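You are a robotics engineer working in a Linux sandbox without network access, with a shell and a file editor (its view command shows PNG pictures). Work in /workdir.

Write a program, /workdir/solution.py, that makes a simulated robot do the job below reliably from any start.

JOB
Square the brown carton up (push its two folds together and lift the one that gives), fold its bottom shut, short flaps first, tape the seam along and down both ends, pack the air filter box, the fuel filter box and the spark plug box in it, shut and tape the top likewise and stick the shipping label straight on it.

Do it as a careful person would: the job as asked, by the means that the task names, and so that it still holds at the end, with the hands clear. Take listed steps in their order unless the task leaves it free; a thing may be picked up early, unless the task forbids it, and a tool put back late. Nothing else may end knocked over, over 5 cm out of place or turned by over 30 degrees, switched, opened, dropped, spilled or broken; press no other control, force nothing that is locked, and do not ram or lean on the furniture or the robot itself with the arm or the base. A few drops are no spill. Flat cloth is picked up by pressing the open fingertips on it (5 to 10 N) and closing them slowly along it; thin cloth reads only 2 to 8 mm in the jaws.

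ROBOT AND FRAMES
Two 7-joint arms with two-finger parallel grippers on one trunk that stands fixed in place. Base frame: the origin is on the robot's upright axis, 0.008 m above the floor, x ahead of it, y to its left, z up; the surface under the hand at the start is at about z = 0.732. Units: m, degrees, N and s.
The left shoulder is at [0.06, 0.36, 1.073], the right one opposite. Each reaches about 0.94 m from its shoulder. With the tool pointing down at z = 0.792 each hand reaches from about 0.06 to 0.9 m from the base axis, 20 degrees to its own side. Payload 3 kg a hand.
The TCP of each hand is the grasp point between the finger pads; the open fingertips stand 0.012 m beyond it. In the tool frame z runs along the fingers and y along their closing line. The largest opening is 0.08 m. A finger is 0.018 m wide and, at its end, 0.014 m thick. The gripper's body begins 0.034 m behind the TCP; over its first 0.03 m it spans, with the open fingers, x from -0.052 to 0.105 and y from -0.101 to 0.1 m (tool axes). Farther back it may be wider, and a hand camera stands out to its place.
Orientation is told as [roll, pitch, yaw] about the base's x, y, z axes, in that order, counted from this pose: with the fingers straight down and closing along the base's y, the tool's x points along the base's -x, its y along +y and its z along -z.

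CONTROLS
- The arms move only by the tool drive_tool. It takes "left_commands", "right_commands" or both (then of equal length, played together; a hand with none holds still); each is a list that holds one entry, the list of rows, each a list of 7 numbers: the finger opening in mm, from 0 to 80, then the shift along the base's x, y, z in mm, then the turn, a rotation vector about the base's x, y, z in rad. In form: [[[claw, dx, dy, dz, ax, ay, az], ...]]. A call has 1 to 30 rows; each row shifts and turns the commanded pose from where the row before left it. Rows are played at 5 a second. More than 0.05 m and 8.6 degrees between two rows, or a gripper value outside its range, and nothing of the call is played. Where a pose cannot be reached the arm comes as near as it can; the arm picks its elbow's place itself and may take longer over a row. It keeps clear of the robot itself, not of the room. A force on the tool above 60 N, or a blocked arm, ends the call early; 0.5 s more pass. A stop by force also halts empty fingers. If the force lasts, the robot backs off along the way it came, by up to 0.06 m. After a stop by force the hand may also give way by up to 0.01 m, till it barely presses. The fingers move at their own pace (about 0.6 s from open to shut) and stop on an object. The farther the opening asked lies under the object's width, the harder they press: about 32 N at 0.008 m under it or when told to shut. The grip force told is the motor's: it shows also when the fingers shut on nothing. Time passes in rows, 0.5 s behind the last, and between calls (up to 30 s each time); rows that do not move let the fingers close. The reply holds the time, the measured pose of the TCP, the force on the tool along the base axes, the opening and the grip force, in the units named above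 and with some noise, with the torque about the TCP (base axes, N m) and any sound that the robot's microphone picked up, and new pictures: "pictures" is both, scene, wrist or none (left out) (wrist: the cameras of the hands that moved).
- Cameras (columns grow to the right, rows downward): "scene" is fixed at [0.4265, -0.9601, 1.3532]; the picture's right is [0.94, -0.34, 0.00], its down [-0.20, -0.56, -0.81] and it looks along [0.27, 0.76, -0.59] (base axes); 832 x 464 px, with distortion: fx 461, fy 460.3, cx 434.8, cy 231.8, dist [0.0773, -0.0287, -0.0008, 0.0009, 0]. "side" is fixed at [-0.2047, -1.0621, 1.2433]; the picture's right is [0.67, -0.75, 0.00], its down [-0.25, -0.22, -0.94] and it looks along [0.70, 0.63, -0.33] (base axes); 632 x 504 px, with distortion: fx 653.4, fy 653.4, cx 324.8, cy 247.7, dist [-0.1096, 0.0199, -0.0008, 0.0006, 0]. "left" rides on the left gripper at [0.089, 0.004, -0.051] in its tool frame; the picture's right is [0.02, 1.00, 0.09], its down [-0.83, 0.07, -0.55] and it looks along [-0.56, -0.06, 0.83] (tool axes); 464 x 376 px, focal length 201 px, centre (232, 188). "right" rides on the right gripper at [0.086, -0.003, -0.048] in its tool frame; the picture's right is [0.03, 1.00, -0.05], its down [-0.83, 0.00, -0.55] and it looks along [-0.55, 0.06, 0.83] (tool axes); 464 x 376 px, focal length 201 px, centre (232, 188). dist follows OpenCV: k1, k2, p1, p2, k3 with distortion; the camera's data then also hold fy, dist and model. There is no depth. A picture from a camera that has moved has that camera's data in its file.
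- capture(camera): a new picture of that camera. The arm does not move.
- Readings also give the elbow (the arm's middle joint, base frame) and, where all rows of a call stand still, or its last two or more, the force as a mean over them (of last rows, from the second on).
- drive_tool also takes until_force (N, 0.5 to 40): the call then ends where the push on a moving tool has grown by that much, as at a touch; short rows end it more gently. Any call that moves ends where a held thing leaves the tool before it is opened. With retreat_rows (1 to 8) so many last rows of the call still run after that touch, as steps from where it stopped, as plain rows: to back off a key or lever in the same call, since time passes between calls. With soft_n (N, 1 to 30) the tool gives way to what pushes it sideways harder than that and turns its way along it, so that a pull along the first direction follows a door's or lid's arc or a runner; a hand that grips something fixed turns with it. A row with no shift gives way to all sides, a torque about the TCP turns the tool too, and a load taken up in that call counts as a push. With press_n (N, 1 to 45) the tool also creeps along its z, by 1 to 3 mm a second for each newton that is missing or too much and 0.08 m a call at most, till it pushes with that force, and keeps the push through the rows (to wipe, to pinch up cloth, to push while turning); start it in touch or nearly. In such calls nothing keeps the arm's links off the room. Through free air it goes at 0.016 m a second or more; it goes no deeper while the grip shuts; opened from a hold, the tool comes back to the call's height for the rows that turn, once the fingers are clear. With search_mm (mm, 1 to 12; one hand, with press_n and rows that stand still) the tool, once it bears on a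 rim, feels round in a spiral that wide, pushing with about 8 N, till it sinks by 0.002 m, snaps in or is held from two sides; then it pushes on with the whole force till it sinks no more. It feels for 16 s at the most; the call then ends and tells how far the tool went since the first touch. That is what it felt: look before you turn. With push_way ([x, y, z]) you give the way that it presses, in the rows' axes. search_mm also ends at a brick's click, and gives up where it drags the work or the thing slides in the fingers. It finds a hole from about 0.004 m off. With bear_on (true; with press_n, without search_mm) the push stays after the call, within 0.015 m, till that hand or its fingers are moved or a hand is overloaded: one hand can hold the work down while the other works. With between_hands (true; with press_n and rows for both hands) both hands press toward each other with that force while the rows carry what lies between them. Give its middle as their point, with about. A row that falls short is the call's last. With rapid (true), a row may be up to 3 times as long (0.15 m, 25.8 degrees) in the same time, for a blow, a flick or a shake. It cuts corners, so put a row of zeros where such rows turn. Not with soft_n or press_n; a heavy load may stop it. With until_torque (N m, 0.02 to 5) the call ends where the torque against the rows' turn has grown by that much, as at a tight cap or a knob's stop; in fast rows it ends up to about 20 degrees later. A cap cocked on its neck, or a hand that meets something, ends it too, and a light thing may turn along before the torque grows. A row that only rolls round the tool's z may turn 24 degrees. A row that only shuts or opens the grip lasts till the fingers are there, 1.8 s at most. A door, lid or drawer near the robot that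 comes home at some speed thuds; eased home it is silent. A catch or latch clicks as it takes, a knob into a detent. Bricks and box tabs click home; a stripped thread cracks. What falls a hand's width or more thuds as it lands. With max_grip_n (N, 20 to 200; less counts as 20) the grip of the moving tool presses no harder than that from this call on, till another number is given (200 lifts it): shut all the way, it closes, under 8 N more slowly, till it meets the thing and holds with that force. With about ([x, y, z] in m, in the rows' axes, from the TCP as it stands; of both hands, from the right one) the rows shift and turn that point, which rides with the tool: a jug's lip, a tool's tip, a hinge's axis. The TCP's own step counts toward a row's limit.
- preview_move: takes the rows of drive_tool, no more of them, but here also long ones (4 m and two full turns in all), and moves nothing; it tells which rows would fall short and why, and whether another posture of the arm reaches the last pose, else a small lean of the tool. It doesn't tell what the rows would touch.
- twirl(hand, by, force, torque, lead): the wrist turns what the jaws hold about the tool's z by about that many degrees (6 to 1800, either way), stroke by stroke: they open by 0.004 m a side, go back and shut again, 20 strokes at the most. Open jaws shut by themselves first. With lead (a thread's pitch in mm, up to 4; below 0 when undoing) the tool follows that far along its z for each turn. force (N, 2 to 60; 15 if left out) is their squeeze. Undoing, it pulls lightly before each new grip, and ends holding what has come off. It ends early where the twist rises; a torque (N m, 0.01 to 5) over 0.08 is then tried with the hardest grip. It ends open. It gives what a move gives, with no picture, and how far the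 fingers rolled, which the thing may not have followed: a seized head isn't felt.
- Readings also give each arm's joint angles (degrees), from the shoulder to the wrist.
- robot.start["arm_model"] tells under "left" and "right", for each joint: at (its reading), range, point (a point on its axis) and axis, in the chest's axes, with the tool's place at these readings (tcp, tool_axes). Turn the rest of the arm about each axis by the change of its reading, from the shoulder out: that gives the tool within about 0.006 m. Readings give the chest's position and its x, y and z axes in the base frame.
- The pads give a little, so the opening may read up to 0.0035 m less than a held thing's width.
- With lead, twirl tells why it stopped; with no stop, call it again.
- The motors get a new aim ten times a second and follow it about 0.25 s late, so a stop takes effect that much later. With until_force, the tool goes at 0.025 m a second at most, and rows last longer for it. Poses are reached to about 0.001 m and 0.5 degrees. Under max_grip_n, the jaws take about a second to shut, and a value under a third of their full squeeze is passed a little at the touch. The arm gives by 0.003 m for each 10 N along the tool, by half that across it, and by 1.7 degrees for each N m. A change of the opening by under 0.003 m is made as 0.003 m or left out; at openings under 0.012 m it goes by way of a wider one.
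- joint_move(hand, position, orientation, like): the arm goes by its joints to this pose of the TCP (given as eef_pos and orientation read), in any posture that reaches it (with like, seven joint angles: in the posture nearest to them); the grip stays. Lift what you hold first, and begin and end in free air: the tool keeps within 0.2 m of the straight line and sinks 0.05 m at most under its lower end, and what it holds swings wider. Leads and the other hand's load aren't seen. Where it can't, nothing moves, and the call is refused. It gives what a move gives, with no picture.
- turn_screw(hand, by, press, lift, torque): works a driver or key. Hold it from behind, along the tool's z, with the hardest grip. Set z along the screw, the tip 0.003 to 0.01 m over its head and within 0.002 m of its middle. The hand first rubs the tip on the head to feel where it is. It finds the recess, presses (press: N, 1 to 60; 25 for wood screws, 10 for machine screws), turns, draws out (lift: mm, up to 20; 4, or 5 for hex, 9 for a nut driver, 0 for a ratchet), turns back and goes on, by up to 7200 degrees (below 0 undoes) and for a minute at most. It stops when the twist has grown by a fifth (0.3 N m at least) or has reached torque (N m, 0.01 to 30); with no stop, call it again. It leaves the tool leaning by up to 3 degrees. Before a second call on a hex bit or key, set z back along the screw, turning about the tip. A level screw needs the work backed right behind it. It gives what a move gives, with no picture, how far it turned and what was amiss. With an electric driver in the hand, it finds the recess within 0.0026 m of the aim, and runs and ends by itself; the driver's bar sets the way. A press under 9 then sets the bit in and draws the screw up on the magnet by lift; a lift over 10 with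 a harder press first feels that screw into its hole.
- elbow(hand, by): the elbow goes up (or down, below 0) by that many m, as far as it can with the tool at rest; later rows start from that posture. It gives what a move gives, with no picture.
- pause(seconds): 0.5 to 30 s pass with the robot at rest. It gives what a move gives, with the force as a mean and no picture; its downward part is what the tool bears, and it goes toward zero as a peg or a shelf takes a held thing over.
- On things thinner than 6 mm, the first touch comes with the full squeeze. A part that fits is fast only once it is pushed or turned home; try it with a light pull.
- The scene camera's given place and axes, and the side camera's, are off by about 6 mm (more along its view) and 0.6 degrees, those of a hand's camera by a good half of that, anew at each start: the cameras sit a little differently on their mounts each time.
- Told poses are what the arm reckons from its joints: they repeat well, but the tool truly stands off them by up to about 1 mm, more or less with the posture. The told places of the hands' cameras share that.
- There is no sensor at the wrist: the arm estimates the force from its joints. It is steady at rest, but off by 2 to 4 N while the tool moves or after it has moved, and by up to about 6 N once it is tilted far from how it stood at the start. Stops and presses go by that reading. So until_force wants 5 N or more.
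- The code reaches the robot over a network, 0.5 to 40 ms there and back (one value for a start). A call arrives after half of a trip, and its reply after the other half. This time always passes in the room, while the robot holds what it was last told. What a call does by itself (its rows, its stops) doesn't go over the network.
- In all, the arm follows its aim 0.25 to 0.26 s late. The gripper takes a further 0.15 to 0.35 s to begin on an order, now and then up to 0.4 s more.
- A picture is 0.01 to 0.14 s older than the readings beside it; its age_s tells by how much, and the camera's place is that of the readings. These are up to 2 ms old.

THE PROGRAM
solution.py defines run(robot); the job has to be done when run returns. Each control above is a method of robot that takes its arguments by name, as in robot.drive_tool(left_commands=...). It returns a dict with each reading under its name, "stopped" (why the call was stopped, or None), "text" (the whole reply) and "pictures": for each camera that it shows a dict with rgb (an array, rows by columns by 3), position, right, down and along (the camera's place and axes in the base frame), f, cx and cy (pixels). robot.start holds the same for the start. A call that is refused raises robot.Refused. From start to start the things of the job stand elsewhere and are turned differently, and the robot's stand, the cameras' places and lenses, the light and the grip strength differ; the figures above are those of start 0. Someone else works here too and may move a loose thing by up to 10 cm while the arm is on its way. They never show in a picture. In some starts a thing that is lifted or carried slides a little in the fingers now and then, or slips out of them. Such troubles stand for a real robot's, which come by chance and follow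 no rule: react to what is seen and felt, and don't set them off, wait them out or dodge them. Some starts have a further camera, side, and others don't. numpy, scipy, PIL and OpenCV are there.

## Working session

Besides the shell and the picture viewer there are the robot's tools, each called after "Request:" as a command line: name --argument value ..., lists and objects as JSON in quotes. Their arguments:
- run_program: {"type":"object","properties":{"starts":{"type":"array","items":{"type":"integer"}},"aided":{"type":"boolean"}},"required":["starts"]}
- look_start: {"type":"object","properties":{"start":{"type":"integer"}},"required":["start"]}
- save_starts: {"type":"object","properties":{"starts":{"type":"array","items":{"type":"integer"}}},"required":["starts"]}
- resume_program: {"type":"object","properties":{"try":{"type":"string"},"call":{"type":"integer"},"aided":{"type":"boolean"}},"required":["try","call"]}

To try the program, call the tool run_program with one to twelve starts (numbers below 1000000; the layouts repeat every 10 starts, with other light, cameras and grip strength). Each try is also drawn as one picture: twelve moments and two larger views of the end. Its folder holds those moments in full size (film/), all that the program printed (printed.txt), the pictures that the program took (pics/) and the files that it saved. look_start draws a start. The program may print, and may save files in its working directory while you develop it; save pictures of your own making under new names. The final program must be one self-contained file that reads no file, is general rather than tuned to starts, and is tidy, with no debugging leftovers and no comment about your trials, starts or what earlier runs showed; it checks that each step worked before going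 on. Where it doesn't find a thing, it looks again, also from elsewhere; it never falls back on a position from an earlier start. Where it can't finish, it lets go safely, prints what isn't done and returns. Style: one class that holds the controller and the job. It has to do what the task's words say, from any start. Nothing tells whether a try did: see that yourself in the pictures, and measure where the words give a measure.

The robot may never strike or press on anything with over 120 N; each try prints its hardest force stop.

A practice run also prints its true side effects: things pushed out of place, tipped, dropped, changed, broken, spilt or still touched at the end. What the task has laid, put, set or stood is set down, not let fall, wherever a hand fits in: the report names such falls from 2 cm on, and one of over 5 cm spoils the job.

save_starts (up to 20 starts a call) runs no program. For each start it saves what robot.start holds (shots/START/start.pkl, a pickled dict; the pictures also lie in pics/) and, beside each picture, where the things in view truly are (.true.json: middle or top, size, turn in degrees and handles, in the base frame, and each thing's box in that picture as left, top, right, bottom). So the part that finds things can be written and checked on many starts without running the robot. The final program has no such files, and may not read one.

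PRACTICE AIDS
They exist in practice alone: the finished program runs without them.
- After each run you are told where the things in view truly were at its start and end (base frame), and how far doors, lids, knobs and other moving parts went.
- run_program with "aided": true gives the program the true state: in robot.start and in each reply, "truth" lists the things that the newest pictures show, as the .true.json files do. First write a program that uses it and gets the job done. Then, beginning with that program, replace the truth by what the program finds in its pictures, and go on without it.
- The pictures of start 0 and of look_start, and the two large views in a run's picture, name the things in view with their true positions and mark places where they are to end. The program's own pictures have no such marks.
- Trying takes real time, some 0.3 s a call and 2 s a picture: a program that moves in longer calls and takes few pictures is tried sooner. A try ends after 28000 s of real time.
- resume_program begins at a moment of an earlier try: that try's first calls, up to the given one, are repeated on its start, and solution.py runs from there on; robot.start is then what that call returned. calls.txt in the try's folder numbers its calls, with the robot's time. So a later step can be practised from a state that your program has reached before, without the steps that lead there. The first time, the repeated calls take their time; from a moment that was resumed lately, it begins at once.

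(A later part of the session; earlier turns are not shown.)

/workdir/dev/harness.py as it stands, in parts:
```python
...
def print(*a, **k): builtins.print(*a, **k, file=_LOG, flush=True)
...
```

```bash
cd /workdir; cat build.sh
```

```text
#!/bin/sh
# build.sh            -> clean solution.py
# build.sh FIRST LAST [RUN|-] [TRIES] [extra.py] -> with the dev harness
cd /workdir; cat src/*.py > solution.py
if [ -n "$1" ]; then
  R=""; [ -n "$3" ] && [ "$3" != "-" ] && R=$(basename $(ls -d runs/$3* | head -1))
  cat dev/harness.py $5 >> solution.py
  echo "FIRST, LAST, RESUME, TRIES, AT = $1, $2, '$R', ${4:-0}, ${AT:-0}" >> solution.py
  [ -n "$R" ] && python3 -c "import pickle;print('$R call',pickle.load(open('runs/$R/step$1.pkl','rb'))['n'])"
fi
python3 -m py_compile solution.py
```

```bash
cd /workdir && cat src/g_handling.py
```

```text
    # ------------------------------------------------------------ handling

    def touch(self, hand, way, force=6):
        """Moves on till the tool meets something, and returns where it stands then."""
        if not self.nudge(hand, way, step=0.003, until_force=force):
            raise RuntimeError(f'the {hand} hand felt nothing')
        self.nudge(hand, 0.001 * unit(way), hold=1)
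        return self.pose(hand)[0]

    def grip_gently(self, hand, width):
        """Shuts the jaws on a light box a little farther each time, till they just hold it.

        They go by whole millimetres from where they stand, and leave a small change out. So an order that is
        eased off as they arrive lets them rest on the box without pressing on.
        """
        point, reached, bite, holds = self.aimed[hand], 1.02 * width + 1.2, 1, 0
        for count in range(20):
            self.grip(hand, width + 6)
            target = 1000 * self.gap(hand) - round(1000 * self.gap(hand) - reached + bite)
            closing = [(point[0], point[1] @ turn(Y, 0.6 * row), target) for row in range(1, 3 if count < 12 else 4)]
            eased = min(reached, target + bite + 0.3) + (0.05 if bite == 1 else 0.4)
            self.move({hand: [*closing, opened(point, eased)]}, hold=3)
            reached, holds = 1000 * self.gap(hand), holds + (self.squeeze(hand) > 1.5)
            if holds == 3 or self.squeeze(hand) > 3:
                return
            bite = 2 if self.squeeze(hand) > 1 and reached - target > 0.65 else 1

    def reach_for(self, name, choose):
        """Sets the open fingers round a thing, by the grip that choose() gives for it as it lies. Returns the hand and the grip."""
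        doubted, confirmed = None, False
        for _ in range(8):
            hand, grip = choose()
            planned, stance = within(self.frames[name], grip), self.stances[name]
            self.travel(hand, [opened(raised(hand, planned, planned[0][2] + 0.09), 80), planned])
            if not self.locate(name, [self.picture(hand)]) and not confirmed:
                self.find(name)
                confirmed = apart(within(self.frames[name], grip), planned) < 0.01
                continue
            goal = within(self.frames[name], grip)
            if apart(goal, planned) > 0.025 or stance != self.stances[name]:
                continue
            self.move({hand: [shifted(goal, 0.03 * Z)]})
            if self.move({hand: [goal]}, until_force=10):
                raise RuntimeError(f'the fingers met something over the {name}')
            if doubted and apart(doubted, goal) < 0.005 or not self.has_moved(name, self.picture(hand)):
                return hand, grip
            doubted = goal
            self.nudge(hand, 0.05 * Z, slack=0.05)
        raise RuntimeError(f'the {name} does not stay where it is seen')

    def take(self, name, choose):
        """Grips a thing and lifts it. Returns the hand."""
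        hand, grip = self.reach_for(name, choose)
        _, axes, half = self.model(name, self.forms[name])[1][0]
        width = 2000 * np.abs(axes[1]) @ half
        if name in GOODS:
            self.grip_gently(hand, width)
        else:
            self.grip(hand, 0)
        if self.squeeze(hand) < 1 or not 0.6 * width < 1000 * self.gap(hand) < width + 22:
            raise RuntimeError(f'the fingers missed the {name}')
        self.held[hand] = name, settled(grip)
        self.homes.setdefault(name, self.frames[name])
        self.nudge(hand, 0.025 * Z, step=0.01)
        return hand

    def best_grip(self, name, bias):
        """The easiest hand and grip for a thing; a bias adds to the cost of each way to take it."""
        grips = self.grips(name)
        costs = self.grip_costs(grips, self.frames[name], self.obstacles(name)) + [bias(*grip) for grip in grips]
        if costs.min() > IMPOSSIBLE:
            raise RuntimeError(f'the {name} cannot be got at')
        return grips[costs.argmin()][:2]

    def put(self, hand, frame):
        """Sets what a hand holds down on the table."""
        name, grip = self.held[hand]
        goal = opened(within(frame, self.release(name, hand, grip, frame)[1]), self.aimed[hand][2])
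        self.travel(hand, [shifted(goal, 0.03 * Z), goal])
        self.move({hand: [shifted(goal, -0.001 * Z)]}, step=0.004, until_force=8)
        self.leave(hand, frame)

    def leave(self, hand, frame):
        """Lets go of a thing that has been set down at a place, and looks where it has come to lie."""
        name, grip = self.held[hand]
        self.let_go(hand, 80 if self.stances[name] else grip[2])
        self.note(name, frame)
        away = shifted(self.aimed[hand], 0.015 * Z - 0.025 * self.aimed[hand][1][:, 2])
        self.move({hand: [away, opened(raised(hand, away, away[0][2] + 0.05), 80)]}, hold=1)
        self.find(name, [self.picture(hand)])

    def let_go(self, hand, opening):
        del self.held[hand]
        self.grip(hand, opening)

    def drag(self, name, goal, presses, force):
        """Slides a thing toward a place, unless it has been moved meanwhile: under the fingertips, or with no force before them."""
        now = self.frames[name]
        costs = sum(self.grip_costs(presses, frame, self.obstacles(name)) for frame in (now, goal))
        if min(costs, default=np.inf) > IMPOSSIBLE:
            raise RuntimeError(f'the {name} cannot be got at')
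        hand, press, _ = presses[costs.argmin()]
        self.find(name, [self.view_from(hand, within(now, press)[0] + 0.26 * Z, within(now, press)[0])])
        if apart(now, self.frames[name]) > 0.03:
            return False
        path = [within(blend(self.frames[name], goal, share), press) for share in np.linspace(0, 1 if force else 1 + 0.01 / apart(now, goal), 6)]
        self.travel(hand, [shifted(path[0], 0.025 * Z)] + path)
        depth = self.touch(hand, -0.04 * Z, min(force, 10))[2] - path[0][0][2] - force / STIFFNESS if force else 0
        self.move({hand: [shifted(point, depth * Z) for point in path]}, step=0.005, swing=2, until_force=force + 20)
        self.nudge(hand, 0.04 * Z, step=0.01)
        self.note(name, goal)
        self.find(name, [self.view_from(hand, path[-1][0] + 0.26 * Z, path[-1][0])])
        if apart(self.frames[name], goal) > 0.5 * apart(now, goal):
            self.clinging.add(name)
        return True

    def draw_near(self, name):
        """Slides a thing to where it can be gripped. A box that clings more to the table than to the fingers is pushed."""
        box = self.model(name, self.forms[name])[2][0]
        if name == 'gun':
            self.drag(name, *self.handy_place(name, lambda way: gun_presses(self.stances[name])), 18)
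        elif name in self.clinging:
            self.drag(name, *self.handy_place(name, lambda way: box_pushes(box, way)), 0)
        else:
            self.drag(name, *self.handy_place(name, lambda way: box_presses(box, way)), 5)

    def relocate(self, name, frame):
        def bias(hand, grip, _):
            return self.release(name, hand, grip, frame)[0]

        self.put(self.take(name, lambda: self.best_grip(name, bias)), frame)

    def flip_gun(self):
        """Turns the upturned gun over, at a place with room for that, in a loose grip that lets it swing."""
        now, work = self.frames['gun'], flipping_work()

        def reluctance(place):
            frame = level_frame(*place, self.table)
            room = clearance(self.burden(frame, *work)[1], self.obstacles('gun'))
            return apart(now, frame) + 0.3 * (apart(now, frame) > 0.001) + (max(0.03 - room, 0) / 0.015) ** 2

        self.boxes['gun'] = []
        places = itertools.product((0.6, 0.7, 0.8), np.arange(-0.75, -0.2, 0.1), range(0, 360, 30))
        place = self.best_place_for(work, [place_of(now), *places], reluctance)
        self.note('gun', now)
        if apart(now, place) > 0.001:
            self.relocate('gun', place)
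        path = flipping_path()
        self.take('gun', lambda: ('right', opened(path[0], 60)))
        self.move(placed(self.frames['gun'], {'right': path[1:]}), step=0.015, swing=5, max_grip_n=20, slack=0.04)
        self.stances['gun'] = 0
        self.leave('right', within(self.frames['gun'], ((path[0][0] + path[-1][0]) * X, turn(Z, 180))))

    def park(self, name, tolerance=0.8):
        """Sees to it that a thing lies flat, out of the way and handy."""
        for _ in range(6):
            now = self.frames[name]
            hard = self.handiness(name, now)
            if hard > 1.5 and self.middle and not self.in_carton(now[0]) and clearance(np.r_[now[0], 0.15], self.boxes['carton']) < 0:
                self.bring_carton(self.place_clear_of(name))
                hard = self.handiness(name, now)
            if hard > 3 if name == 'gun' else hard > tolerance and not self.in_carton(now[0]):
                self.draw_near(name)
            elif name == 'gun' and self.stances[name] == UPSIDE_DOWN:
                self.flip_gun()
            else:
                awkward = self.awkwardness(name, now)
                better = self.parking_place(name) if awkward > tolerance or self.stances[name] else now
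                if not self.stances[name] and self.awkwardness(name, better) > awkward - 0.4:
                    return
                self.relocate(name, better)

    def clear_away(self, name):
        self.find(name)
        self.park(name)

    def back_off(self):
        """Draws the hands back and up. A box or the gun is put back, or else lowered till it rests on something."""
        for hand in sorted(HANDS, key=lambda hand: hand not in self.held):
            with contextlib.suppress(RuntimeError):
                if self.squeeze(hand) > 1 and hand not in self.held:
                    self.grip(hand, min(1000 * self.gap(hand) + 20, 80))
                self.nudge(hand, 0.02 * Z - 0.04 * self.aimed[hand][1][:, 2], step=0.015)
        for hand in [hand for hand, (name, _) in self.held.items() if name != 'label']:
            with contextlib.suppress(RuntimeError):
                self.put(hand, self.frames[self.held[hand][0]])
            if hand in self.held:
                with contextlib.suppress(RuntimeError):
                    self.nudge(hand, (self.table - self.aimed[hand][0][2]) * Z, until_force=7)
            if hand in self.held:
                self.let_go(hand, 70)

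    def attempt(self, step, *arguments, tries=4):
        """Each step begins by looking, so one that fails is begun again."""
        for left in reversed(range(tries)):
            try:
                return step(*arguments)
            except RuntimeError as trouble:
                print(f'{step.__name__}: {trouble}')
                self.back_off()
                if not left:
                    raise RuntimeError(trouble) from None
```

```bash
cd /workdir && cat src/d_control.py
```

```text
class CartonPacker:
    """The controller and the job. A step that fails raises RuntimeError."""

    def __init__(self, robot):
        self.robot = robot
        self.reading = robot.start
        self.heard = ''
        self.aimed = {hand: (*self.pose(hand), 80) for hand in HANDS}
        self.mount = {hand: within(inverse(self.pose(hand)), camera_pose(robot.start['pictures'][hand])) for hand in HANDS}
        self.camera_error = {hand: np.zeros(6) for hand in HANDS}
        self.balance = {}
        self.held = {}
        self.table = 0.74
        self.table_edges = []
        self.frames, self.boxes, self.homes = {}, {}, {}
        self.forms = {'carton': [FLAT_ANGLE], 'gun': [], 'feeder': [], 'label': [], 'board': [], **{name: [1] for name in GOODS}}
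        self.stances = dict.fromkeys(self.forms, 0)
        self.middle = 0
        self.flaws = []
        self.clinging = set()
        self.squaring_place = self.work_place = self.gun_rest = self.swept = None

    # ------------------------------------------------------------ readings

    def call(self, control, **arguments):
        try:
            reply = getattr(self.robot, control)(**arguments)
        except self.robot.Refused as refusal:
            raise RuntimeError(f'{control} was refused: {refusal}') from None
        if 'left_eef_pos' in reply:
            self.reading = reply
        self.heard += ' '.join(line for line in reply['text'].splitlines() if 'heard' in line)
        return reply

    def pose(self, hand):
        turned = Rotation.from_euler('xyz', self.reading[hand + '_orientation'], degrees=True)
        return np.array(self.reading[hand + '_eef_pos']), turned.as_matrix() @ TOOL_DOWN

    def joints(self, hand):
        return np.radians(self.reading[hand + '_joint angles'])

    def force(self, hand):
        return np.array(self.reading[hand + '_ft_force'])

    def squeeze(self, hand):
        return self.reading[hand + '_grasp_force']

    def gap(self, hand):
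        return self.reading[hand + '_finger_gap']

    # ------------------------------------------------------------ motion

    def move(self, paths, step=0.04, swing=8.0, hold=0, slack=0.014, **options):
        """Takes the hands through their waypoints together. Returns whether a guard stopped them."""
        rows = {hand: [] for hand in paths}
        aimed = dict(self.aimed)
        for i in range(max(map(len, paths.values()))):
            goals = {hand: path[min(i, len(path) - 1)] for hand, path in paths.items()}
            legs = {hand: (goal[0] - aimed[hand][0], rotvec(goal[1] @ aimed[hand][1].T)) for hand, goal in goals.items()}
            count = int(np.ceil(max(max(np.linalg.norm(shift) / step, np.degrees(np.linalg.norm(spin)) / swing, 1)
                                    for shift, spin in legs.values()) - 1e-6))
            for hand, (shift, spin) in legs.items():
                aimed[hand] = (*goals[hand], aimed[hand][2])[:3]
                rows[hand] += [np.r_[aimed[hand][2], shift * 1000 / count, spin / count].tolist()] * count
        for hand in paths:
            rows[hand] += [[float(aimed[hand][2])] + [0.0] * 6] * hold
        self.aimed = aimed
        for first in range(0, len(rows[hand]), 30):
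            reply = self.call('drive_tool', **{h + '_commands': [rows[h][first:first + 30]] for h in paths}, **options)
            why = reply['stopped']
            for hand in HANDS:
                if why or hand + ' hand out of reach' in reply['text']:
                    self.aimed = {**self.aimed, hand: (*self.pose(hand), aimed[hand][2])}
            if why and 'left the tool' in why or not self.still_holds():
                self.lose_load()
                raise RuntimeError('it slipped out of the fingers')
            if why and 'until_force' in options and 'limit' not in why:
                return True
            if why:
                raise RuntimeError(why.split(' (the readings')[0])
        for hand in paths:
            if apart(self.aimed[hand], aimed[hand]) > slack:
                raise RuntimeError(f'the {hand} hand fell short of its aim')
        return False

    def still_holds(self):
        """Whether the fingers feel what they were holding; a grip that reads slack is read once more."""
        if any(self.squeeze(hand) < 0.4 for hand in self.held):
            self.call('pause', seconds=1)
        return all(self.squeeze(hand) >= 0.4 for hand in self.held)

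    def lose_load(self):
        """What was held is taken to lie under the hand until it is found again."""
        for hand, (name, grip) in self.held.items():
            self.note(name, self.resting(name, place_of(within(self.pose(hand), inverse(grip)))))
        self.held = {}

    def nudge(self, hand, by, **options):
        return self.move({hand: [shifted(self.aimed[hand], by)]}, **options)

    def grip(self, hand, opening, force=200):
        self.move({hand: [opened(self.aimed[hand], opening)]}, hold=2, max_grip_n=force)

    def obstacles(self, *left_out):
        return [box for name, boxes in self.boxes.items() if name not in left_out for box in boxes]

    def arm(self, hand, joints):
        """The spheres of an arm with what it holds, for each row of joints. The gun is given room to sag in the fingers."""
        load = ()
        if hand in self.held:
            name, grip = self.held[hand]
            load = np.vstack([filled(within(inverse(grip), box)) for box in self.model(name, self.forms[name])[2]])
            if name == 'gun':
                load = np.vstack([load, placed_spheres((0 * X, turn(grip[1][1], 11)), load)])
        return arm_spheres(hand, joints, self.aimed[hand][2], load)

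    def arm_now(self, hand):
        return self.arm(hand, self.joints(hand)[None])[0]

    def route(self, hand, path):
        """The lowest way to the start of a path that is clear, or else the clearest, and its distance from the other arm."""
        now, other = self.joints(hand), self.arm_now(OTHER[hand])
        obstacles = self.obstacles(*[name for name, _ in self.held.values()])
        wound = (now[6] - np.clip(now[6], JOINT_LOW[6] + 0.6, JOINT_HIGH[6] - 0.6)) * (hand not in self.held)
        start = within(self.aimed[hand], (0 * X, joint_turn(SIDE[hand] * wound, 2), self.aimed[hand][2]))

        def way(leave, arrive):
            up, over = raised(hand, start, leave), raised(hand, path[0], arrive)
            begin = now if leave <= self.aimed[hand][0][2] else first_posture(hand, [up], now, other, 10)
            joints = np.linspace(begin, first_posture(hand, [over] + path, now, other), 25)
            spheres, (places, axes) = self.arm(hand, joints), arm_frames(hand, joints)[1]
            if hand in self.held:
                sag = (np.linspace(up[0], over[0], 25) - places) * Z
                places, spheres[..., :3] = places + sag, spheres[..., :3] + sag[:, None]
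            distance = separation(np.vstack([*spheres, spheres[-1] + np.r_[path[0][0] - over[0], 0]]), other)
            room = min(clearance(spheres, obstacles), (spheres[..., 2] - spheres[..., 3]).min() - self.table + 0.01)
            return min(room, 0.025) + min(distance, 0.025), distance, up, list(zip(places, axes))[3:-1:3] + [over], joints[-1]

        levels, ways = self.table + np.r_[0, np.arange(0.12, 0.5, 0.04)], []
        for level in levels:
            ways.append(way(level, level))
            if ways[-1][0] == 0.05:
                break
        top = np.argmax([merit for merit, *_ in ways])
        lower = (way(*ends) for low in levels[:top] for ends in ((levels[top], low), (low, levels[top])) if hand in self.held)
        return next((choice for choice in lower if choice[0] >= ways[top][0]), ways[top])[1:]

    def travel(self, hand, path, beside=False):
        """Goes through free air to the start of a path. The other arm makes way, unless it is at work."""
        path = [(*path[i], self.aimed[hand][2])[:3] for i in np.unique(np.linspace(0, len(path) - 1, 5).astype(int))]
        distance, up, across, posture = self.route(hand, path)
        joints, strain = easiest(hand, path)
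        ahead = self.arm(hand, joints[np.isfinite(strain)]).reshape(-1, 4)
        for aside in () if beside or OTHER[hand] in self.held else (0.42, 0.7):
            if distance < 0.05 or len(ahead) and separation(ahead, self.arm_now(OTHER[hand])) < 0.05:
                self.retire(OTHER[hand], aside)
                distance, up, across, posture = self.route(hand, path)
        if up[0][2] > self.aimed[hand][0][2] + 0.001:
            self.move({hand: [up]}, slack=0.06)
        if hand in self.held or apart(up, across[-1]) < 0.05 or not self.swing_to(hand, across[-1], posture):
            if distance < 0:
                raise RuntimeError('the arms are in each other\'s way')
            between = [within_reach(hand, pose) for pose in across[:-1] if apart(up, across[-1]) > 0.05]
            self.move({hand: between + across[-1:]}, step=0.025, slack=0.04)
        if apart(self.aimed[hand], path[0]) > 0.0001 or self.aimed[hand][2] != path[0][2]:
            self.move({hand: [opened(self.aimed[hand], path[0][2]), path[0]]})
        if hand in self.held:
            self.zero_aim(hand)

    def zero_aim(self, hand):
        """Takes a hand in free air to be aimed where it stands, as a load and a long way leave it a little off."""
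        self.aimed[hand] = opened(self.pose(hand), self.aimed[hand][2])

    def swing_to(self, hand, pose, posture):
        angles = Rotation.from_matrix(pose[1] @ TOOL_DOWN).as_euler('xyz', degrees=True)
        try:
            reply = self.call('joint_move', hand=hand, position=pose[0].tolist(), orientation=angles.tolist(),
                              like=np.degrees(posture).tolist())
        except RuntimeError:
            return False
        self.aimed[hand] = opened(self.pose(hand) if reply['stopped'] else pose, self.aimed[hand][2])
        if reply['stopped']:
            raise RuntimeError(reply['stopped'])
        return True

    def travel_both(self, paths):
        self.travel('left', paths['left'])
        self.travel('right', paths['right'], beside=True)
        self.confirm_carton()

    def retire(self, hand, aside=0.42):
        self.travel(hand, [(np.array([0.45, aside * SIDE[hand], 1.04]), TOOL_DOWN, 80)], beside=True)
```

```bash
cd /workdir && cat dev/gs.py | head -50; cat dev/gl.py; python3 dev/gs.py 143 144 145 147 >/dev/null; python3 dev/gl.py all | cut -c1-220 | head -70
```

```text
# gs.py NNN.. : gentle grips: the staircase (gap/force), duration of the last step, least force in the carry, slips
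import sys,glob,pickle,numpy as np
rows=[]
for d in sorted(sum((glob.glob(f'/workdir/runs/{a}*') for a in sys.argv[1:]),[])):
    try: f=open(d+'/replies.pkl','rb')
    except OSError: continue
    R=[]
    while True:
        try: n,c,r=pickle.load(f)
        except EOFError: break
        if not isinstance(r,str) and c!='capture' and 'left_eef_pos' in r: R.append((n,c,{k:v for k,v in r.items() if k not in('pictures','truth')}))
    for h in('left','right'):
        g=np.array([r[h+'_finger_gap']*1000 for _,_,r in R]); F=np.array([r[h+'_grasp_force'] for _,_,r in R]); t=np.array([r['t'] for _,_,r in R]); P=np.array([r[h+'_eef_pos'] for _,_,r in R])
        i=1
        while i<len(R)-1:
            def closing(i): return i<len(R) and 3.5<g[i-1]-g[i]<13 and 20<g[i]<62 and np.abs(P[i]-P[i-1]).max()<0.002 and R[i][1]=='drive_tool' and P[i][2]<0.9
            if closing(i):
                S=[i]
                while closing(S[-1]+2): S.append(S[-1]+2)
                e=S[-1]; k=e
                while k+1<len(R) and abs(g[k+1]-g[e])<3 and not 'left the tool' in (R[k][2]['stopped'] or ''): k+=1
                rows.append(dict(run=d[14:],n=R[e][0],h=h[0],full=F.max(),steps=[(g[s-1],g[s],F[s],t[s]-t[s-1]) for s in S],Fmin=F[e:k+1].min(),Fmed=np.median(F[e:k+1]),slip='left the tool' in (R[k][2]['stopped'] or ''),crack=any('crack' in R[s][2]['text'] for s in range(i,k+1))))
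                i=e
            i+=1
pickle.dump(rows,open('/tmp/gs.pkl','wb')); print(len(rows))
import pickle,numpy as np,sys
rows=pickle.load(open('/tmp/gs.pkl','rb'))
for r in rows:
    if len(sys.argv)>1 or r['slip'] or r['crack'] or len(r['steps'])>5 or r['steps'][-1][2]>6: print(r['run'],r['n'],r['h'],' '.join('%.1f>%.1f/%.1f(%.1f)'%s for s in r['steps'][-4:]),len(r['steps']),'Fmed %.1f'%r['Fmed'],'SLIP'*r['slip'],'CRACK'*r['crack'])
143_start128 59 l 58.0>53.0/0.0(1.7) 58.0>52.2/1.8(1.8) 58.3>51.8/3.5(1.7) 3 Fmed 3.4  
143_start128 79 l 32.8>26.9/0.3(1.7) 31.9>26.5/4.0(1.8) 2 Fmed 4.0  
143_start128 117 r 46.0>40.1/1.0(1.7) 46.1>40.4/0.4(1.8) 45.4>39.8/2.4(1.7) 45.8>39.4/4.5(1.7) 5 Fmed 4.2  
143_start139 61 l 65.0>60.1/0.1(1.7) 65.0>59.1/0.1(1.7) 65.1>58.7/1.7(1.7) 64.7>58.7/2.8(1.7) 4 Fmed 2.3  
143_start139 89 l 35.6>30.0/0.9(1.8) 36.0>30.0/2.7(1.7) 35.8>30.7/0.0(1.7) 35.6>30.0/1.7(1.7) 5 Fmed 1.1  
143_start139 124 l 51.0>46.1/0.0(1.7) 51.0>45.1/0.3(1.7) 51.1>44.9/2.2(1.7) 51.0>44.8/2.9(1.7) 4 Fmed 2.5  
143_start149 61 l 36.0>30.9/0.1(1.8) 36.0>30.0/0.3(1.7) 36.0>29.7/2.8(1.7) 35.7>29.4/4.4(1.8) 4 Fmed 4.4  
143_start149 86 l 63.9>60.0/0.1(1.8) 63.9>59.1/0.1(1.7) 63.9>58.5/2.5(1.7) 64.5>57.9/3.0(1.8) 4 Fmed 2.7  
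143_start149 123 l 51.0>45.9/0.1(1.8) 51.0>45.0/0.4(1.7) 51.0>44.4/2.1(1.7) 50.4>44.1/4.0(1.8) 4 Fmed 3.6  
143_start152 58 l 58.0>52.9/0.2(1.8) 58.0>52.1/0.6(1.7) 58.2>52.1/5.9(1.7) 3 Fmed 5.8  
143_start152 78 l 44.9>39.9/0.0(1.7) 44.9>39.7/4.8(1.7) 2 Fmed 4.8  
145_start160 64 l 57.0>52.1/0.0(1.7) 57.0>51.2/1.0(1.7) 57.3>51.2/2.9(1.7) 57.3>51.2/6.1(1.8) 5 Fmed 6.1  
145_start160 487 l 57.7>51.8/0.0(1.7) 57.7>51.2/2.5(1.7) 57.3>51.2/2.6(1.8) 57.3>51.2/6.4(1.7) 5 Fmed 6.1  
145_start160 88 r 44.6>39.7/0.0(1.7) 44.6>39.1/1.5(1.7) 45.3>39.1/3.3(1.8) 3 Fmed 3.3  
145_start160 163 r 31.9>27.0/0.0(1.8) 31.9>26.4/0.6(1.7) 32.2>26.0/2.9(1.8) 31.9>26.0/6.6(2.5) 4 Fmed 6.2  
145_start160 452 r 31.9>27.0/0.0(1.8) 31.9>26.4/0.8(1.7) 32.2>26.0/2.8(1.8) 32.2>26.0/6.7(1.7) 4 Fmed 6.5  
145_start160 518 r 45.0>40.0/0.1(1.8) 45.0>39.1/1.1(1.7) 44.3>39.1/3.3(1.7) 3 Fmed 3.2  
145_start161 70 l 57.0>52.0/0.0(1.7) 57.0>51.1/0.0(1.8) 57.0>50.8/3.8(1.8) 3 Fmed 3.8  
145_start161 95 l 45.1>40.5/0.0(1.8) 44.4>39.6/0.1(1.8) 44.4>38.9/2.2(1.8) 44.9>38.9/4.4(1.7) 4 Fmed 4.3  
145_start161 473 l 56.8>51.7/0.2(1.7) 56.8>51.3/0.1(1.7) 56.4>51.1/2.8(1.7) 57.0>50.8/8.0(1.8) 4 Fmed 8.1  
145_start161 509 l 44.9>39.1/0.4(1.7) 45.1>39.6/0.1(1.7) 44.4>38.9/1.9(1.7) 44.9>38.9/4.4(1.7) 5 Fmed 4.4  
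145_start161 117 r 32.0>26.0/0.0(1.7) 32.0>26.0/3.8(1.8) 2 Fmed 3.8  
145_start161 440 r 32.0>26.0/0.4(1.8) 32.0>26.0/3.8(1.8) 2 Fmed 3.6  
145_start162 60 l 58.0>53.0/0.0(1.7) 58.0>52.1/0.0(1.7) 57.1>51.6/1.9(1.7) 57.6>51.3/3.6(1.7) 4 Fmed 3.2  
145_start162 82 l 45.0>40.0/0.0(1.7) 45.0>39.4/1.5(1.7) 45.4>39.2/3.3(1.7) 3 Fmed 3.5  
145_start162 384 l 32.0>26.9/0.1(1.7) 32.0>26.4/1.4(1.7) 32.4>26.2/3.8(1.7) 3 Fmed 3.8  
145_start162 416 l 58.0>53.0/0.1(1.7) 58.0>52.1/0.5(1.7) 57.1>51.6/2.3(1.7) 57.6>51.3/3.1(1.7) 4 Fmed 3.7  
145_start162 458 l 45.4>39.9/0.1(1.7) 44.9>40.3/0.1(1.7) 45.3>39.6/1.1(1.7) 45.6>39.2/3.1(1.7) 9 Fmed 3.1  
145_start163 62 l 34.2>28.5/0.8(1.7) 34.6>28.2/2.1(1.7) 34.2>28.2/2.0(1.7) 34.2>28.2/4.3(1.7) 5 Fmed 4.0  
145_start163 88 l 62.1>56.0/0.2(1.7) 62.1>55.7/1.3(1.7) 61.4>55.7/2.5(1.8) 61.4>55.4/3.9(1.7) 5 Fmed 3.8  
145_start163 127 l 48.6>43.5/0.0(1.7) 48.6>42.6/0.1(1.7) 48.6>42.6/1.2(1.7) 48.6>42.2/3.9(1.8) 4 Fmed 3.8  
145_start163 427 l 34.2>28.2/2.4(1.7) 34.2>28.5/0.5(2.2) 34.6>28.2/1.9(1.7) 34.2>28.2/1.8(1.7) 7 Fmed 2.0  
145_start163 463 l 61.4>56.3/0.0(1.7) 61.4>55.7/1.1(1.8) 61.8>55.7/1.7(1.7) 61.4>55.4/3.6(1.7) 5 Fmed 3.8  
145_start163 498 l 48.0>42.6/1.3(1.7) 48.6>42.2/1.9(1.7) 48.3>42.2/2.0(1.7) 48.3>41.9/18.6(1.8) 5 Fmed 19.2  
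145_start164 64 l 59.8>53.6/2.2(1.7) 59.6>53.6/1.0(1.8) 59.8>53.6/2.3(1.7) 59.6>53.4/5.5(1.8) 6 Fmed 5.3  
145_start164 88 l 46.9>42.1/0.0(1.7) 46.9>40.9/0.1(1.7) 46.9>40.9/2.6(1.7) 46.9>40.7/5.0(1.7) 4 Fmed 5.4  
145_start164 377 l 32.9>28.8/0.0(1.7) 32.7>27.8/0.2(1.7) 32.9>27.4/0.9(1.8) 33.4>27.4/3.1(1.7) 4 Fmed 3.0  
145_start164 409 l 59.6>54.5/0.0(1.7) 59.6>53.6/0.3(1.8) 59.8>53.6/2.4(1.7) 59.6>53.4/5.5(1.7) 4 Fmed 5.3  
145_start164 443 l 46.9>40.9/0.2(1.7) 46.9>40.9/0.9(1.8) 46.9>40.9/2.8(1.7) 46.9>40.7/5.4(1.8) 5 Fmed 5.3  
145_start165 59 l 50.0>45.0/0.1(1.7) 50.0>44.2/1.9(1.8) 50.3>44.0/3.9(1.8) 3 Fmed 4.1  
145_start165 87 l 35.0>30.0/0.0(1.8) 35.0>29.5/2.3(1.7) 35.5>29.7/0.2(1.7) 35.7>29.5/4.7(1.7) 5 Fmed 4.7  
145_start165 111 l 64.0>60.0/0.0(1.8) 64.0>59.0/0.2(1.7) 64.0>58.3/0.6(1.7) 64.3>57.8/3.7(1.7) 4 Fmed 3.7  
145_start165 411 l 35.7>29.7/0.4(1.8) 35.7>29.5/4.0(1.7) 2 Fmed 4.0  
145_start165 427 l 35.0>30.0/0.1(1.7) 35.0>29.5/3.1(1.7) 2 Fmed 3.1  
145_start165 462 l 64.5>58.5/0.0(1.8) 64.5>58.0/2.3(1.7) 64.0>58.3/0.8(1.7) 64.3>57.8/3.2(1.7) 5 Fmed 3.4  
145_start165 493 l 49.8>45.7/0.1(1.7) 49.8>44.7/0.3(1.7) 49.8>44.2/3.1(1.7) 3 Fmed 2.4  
145_start166 58 l 33.6>28.5/0.2(1.7) 33.6>27.5/0.4(1.8) 33.6>27.5/3.1(1.7) 3 Fmed 3.5  
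145_start166 95 l 47.0>41.9/0.1(1.8) 47.0>41.3/1.2(1.7) 47.4>41.3/1.2(1.7) 47.4>41.0/6.8(1.8) 4 Fmed 6.7  
145_start166 382 l 33.9>27.8/0.1(1.7) 33.9>27.5/1.9(1.7) 33.6>27.5/3.9(1.8) 3 Fmed 3.8  
145_start166 416 l 59.5>54.7/0.1(1.7) 59.5>54.1/1.7(1.7) 60.2>53.8/2.7(1.8) 59.8>53.8/3.8(1.7) 5 Fmed 3.6  
145_start166 448 l 47.0>41.9/0.1(1.7) 47.0>41.3/1.7(1.7) 47.4>41.3/3.1(1.8) 3 Fmed 3.3  
145_start167 59 l 64.8>59.8/0.1(1.7) 64.8>58.9/0.0(1.8) 64.8>58.3/3.3(1.7) 3 Fmed 3.3  
145_start167 83 l 49.9>45.9/0.0(1.7) 49.9>45.0/0.0(1.8) 49.9>44.6/3.4(1.7) 3 Fmed 3.8  
145_start167 154 l 35.7>30.7/0.1(1.7) 35.7>29.8/0.8(1.7) 36.0>29.8/5.5(1.8) 3 Fmed 5.2  
145_start167 438 l 35.7>30.7/0.0(1.7) 35.7>29.8/0.8(1.7) 36.0>29.8/5.2(1.7) 3 Fmed 5.2  
145_start167 470 l 64.8>59.8/0.0(1.7) 64.8>58.6/0.3(1.7) 64.8>58.3/3.5(1.7) 3 Fmed 3.8  
145_start167 501 l 49.9>45.9/0.1(1.8) 49.9>45.0/0.0(1.7) 49.9>44.6/3.5(1.8) 3 Fmed 3.9  
145_start168 61 l 59.2>54.1/0.2(1.7) 59.2>53.0/0.1(1.7) 59.2>52.7/2.5(1.8) 58.5>52.4/4.2(1.7) 4 Fmed 4.6  
145_start168 82 l 32.6>27.5/0.1(1.7) 32.6>26.9/1.6(1.8) 33.0>26.9/4.5(1.7) 3 Fmed 4.3  
145_start168 408 l 32.6>27.5/0.1(1.7) 32.6>26.9/1.7(1.8) 33.0>26.9/4.1(1.7) 3 Fmed 4.3  
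145_start168 443 l 58.5>54.1/0.0(1.7) 59.2>53.7/0.0(1.8) 58.8>53.0/0.8(1.7) 58.8>52.7/3.7(1.8) 5 Fmed 3.7  
145_start168 125 r 45.6>40.8/0.1(1.8) 45.6>40.1/3.6(1.7) 2 Fmed 2.8  
145_start168 475 r 45.9>41.1/0.1(1.7) 45.9>40.5/1.3(1.8) 46.2>40.1/3.6(1.7) 3 Fmed 3.7  
145_start169 61 l 65.0>60.1/0.0(1.7) 65.0>59.1/0.1(1.8) 64.0>58.7/2.6(1.7) 65.0>58.7/5.2(1.8) 4 Fmed 5.1  
145_start169 93 l 36.0>30.0/0.8(1.7) 36.0>30.0/2.8(1.7) 36.0>30.0/0.9(1.8) 36.0>30.0/2.5(1.7) 7 Fmed 2.6  
145_start169 130 l 50.8>45.9/0.1(1.7) 50.8>45.2/0.3(1.8) 51.2>44.9/2.4(1.7) 51.2>44.9/5.5(1.8) 5 Fmed 5.2  
145_start169 415 l 36.0>30.0/0.3(1.7) 36.0>30.0/1.9(1.8) 36.0>30.0/5.0(1.7) 3 Fmed 5.0  
145_start169 447 l 65.0>60.1/0.0(1.7) 65.0>59.1/0.4(1.7) 64.0>58.7/1.8(1.7) 65.0>58.7/4.9(1.7) 4 Fmed 4.8  
145_start169 480 l 50.8>45.9/0.0(1.7) 50.8>45.2/1.4(1.7) 51.2>44.9/2.7(1.7) 51.2>44.9/5.1(1.7) 4 Fmed 5.2  
147_start200 66 l 58.0>51.3/0.4(1.7) 57.3>50.8/1.1(1.8) 58.0>50.8/2.0(1.7) 57.7>50.4/3.5(1.7) 6 Fmed 3.5  
```

```bash
cd /workdir && cat dev/jaw2.py; cat solution.py | head -60
```

```text
import numpy as np
def run(robot):
    s=robot.start; h='left' if s['left_finger_gap']<.07 else 'right'; last=[s]; so=s[h+'_finger_gap']*1000
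    rng=np.random.default_rng(0)
    def go(rows,**k):
        r=robot.drive_tool(**{h+'_commands':[rows]},**k); dt=r['t']-last[0]['t']; last[0]=r
        return r[h+'_finger_gap']*1000,r[h+'_grasp_force'],dt,'CRACK'*('crack' in r['text'])
    from scipy.spatial.transform import Rotation as R
    y=R.from_euler('xyz',s[h+'_orientation'],degrees=True).apply([0,1,0])
    def row(o,a=0): return [float(o),0,0,0,*map(float,a*y)]
    W=so-6; n=bad=0
    for i in range(20):
        go([row(80)]*2); a=rng.uniform(0,8)
        go([row(so+a,.02),row(so+a,-.02),row(so+4+rng.uniform(0,5),.02),row(so+8,-.02),row(so+8)])
        reached=W+2; out=[]
        for _ in range(12):
            g=go([row(W+6)]*3,max_grip_n=200)[0]
            N=g-round(g-reached+1); M=min(reached,N+1.3)+.05
            reached,F,dt,c=go([row(N,.01),row(N,.01),row(M,-.02)]+[row(M)]*3)
            out.append('%.1f:%.1f/%.1f%s%s'%(N,reached,F,'s'*(dt>1.95),c))
            if F>2: break
        r=go([row(M,.02),row(M,-.02)]*2)
        print(*out[-3:],len(out),'then %.1f'%r[1],r[3],'CRACK'*any('CR' in o for o in out))
        W=reached+.5
import numpy as np
def run(robot):
    s=robot.start; h='left' if s['left_finger_gap']<.07 else 'right'; last=[s]; so=s[h+'_finger_gap']*1000
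    rng=np.random.default_rng(0)
    def go(rows,**k):
        r=robot.drive_tool(**{h+'_commands':[rows]},**k); dt=r['t']-last[0]['t']; last[0]=r
        return r[h+'_finger_gap']*1000,r[h+'_grasp_force'],dt,'CRACK'*('crack' in r['text'])
    from scipy.spatial.transform import Rotation as R
    y=R.from_euler('xyz',s[h+'_orientation'],degrees=True).apply([0,1,0])
    def row(o,a=0): return [float(o),0,0,0,*map(float,a*y)]
    print('start',so,s[h+'_grasp_force'])
    reached=so
    for bite,ease in ((2,.9),(2,1.3),(1,.75),(1,1.1),(-2,3.75)):
      print('bite',bite,'ease',ease); Fs=[]
      for i in range(25):
        g=go([row(57.5+(bite<0)*2)]*3,max_grip_n=200)[0]
        N=g-round(g-reached+bite); M=N+bite+ease
        r,F,dt,c=go([row(N,.01),row(N,.01),row(M,-.02)]+[row(M)]*3); Fs.append(F)
        if i==0 or dt>1.95 or c or abs(r-r0)>.5: print(i,'%.1f>%.1f,%.1f:%.1f/%.1f(%.1f)%s'%(g,N,M,r,F,dt,c),'then %.1f/%.1f'%go([row(M,.02),row(M,-.02)]*2)[:2])
        if i==0: r0=r
        if c: return
      print(np.round(np.percentile(Fs,[0,20,50,100]),1))
```

```bash
cd /workdir && cat > dev/jaw3.py <<'EOF'
import numpy as np
def run(robot):
    s=robot.start; h='left' if s['left_finger_gap']<.07 else 'right'; last=[s]; so=s[h+'_finger_gap']*1000
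    rng=np.random.default_rng(0)
    def go(rows,**k):
        r=robot.drive_tool(**{h+'_commands':[rows]},**k); dt=r['t']-last[0]['t']; last[0]=r
        return r[h+'_finger_gap']*1000,r[h+'_grasp_force'],dt,'CRACK'*('crack' in r['text'])
    from scipy.spatial.transform import Rotation as R
    y=R.from_euler('xyz',s[h+'_orientation'],degrees=True).apply([0,1,0])
    def row(o,a=0): return [float(o),0,0,0,*map(float,a*y)]
    for i in range(24):
        W=so+rng.uniform(-.3,1.2)
        go([row(80)]*2)
        reached=W+1.2; out=[]; holds=0
        for _ in range(12):
            g=go([row(W+6)]*3,max_grip_n=200)[0]
            N=g-round(g-reached+1); M=min(reached,N+1.3)+.05
            reached,F,dt,c=go([row(N,.01),row(N,.01),row(M,-.02)]+[row(M)]*3)
            out.append('%.1f:%.1f/%.1f%s%s'%(N,reached,F,'s'*(dt>1.95),c))
            holds+=F>1.5
            if F>3 or holds==2: break
        r=go([row(M,.02),row(M,-.02)]*2)
        print(*out[-2:],len(out),'then %.1f'%r[1],r[3],'CRACK'*any('CR' in o for o in out))
        if r[3] or any('CR' in o for o in out): return
EOF
cp dev/jaw3.py solution.py
```

```text
(no output)
```

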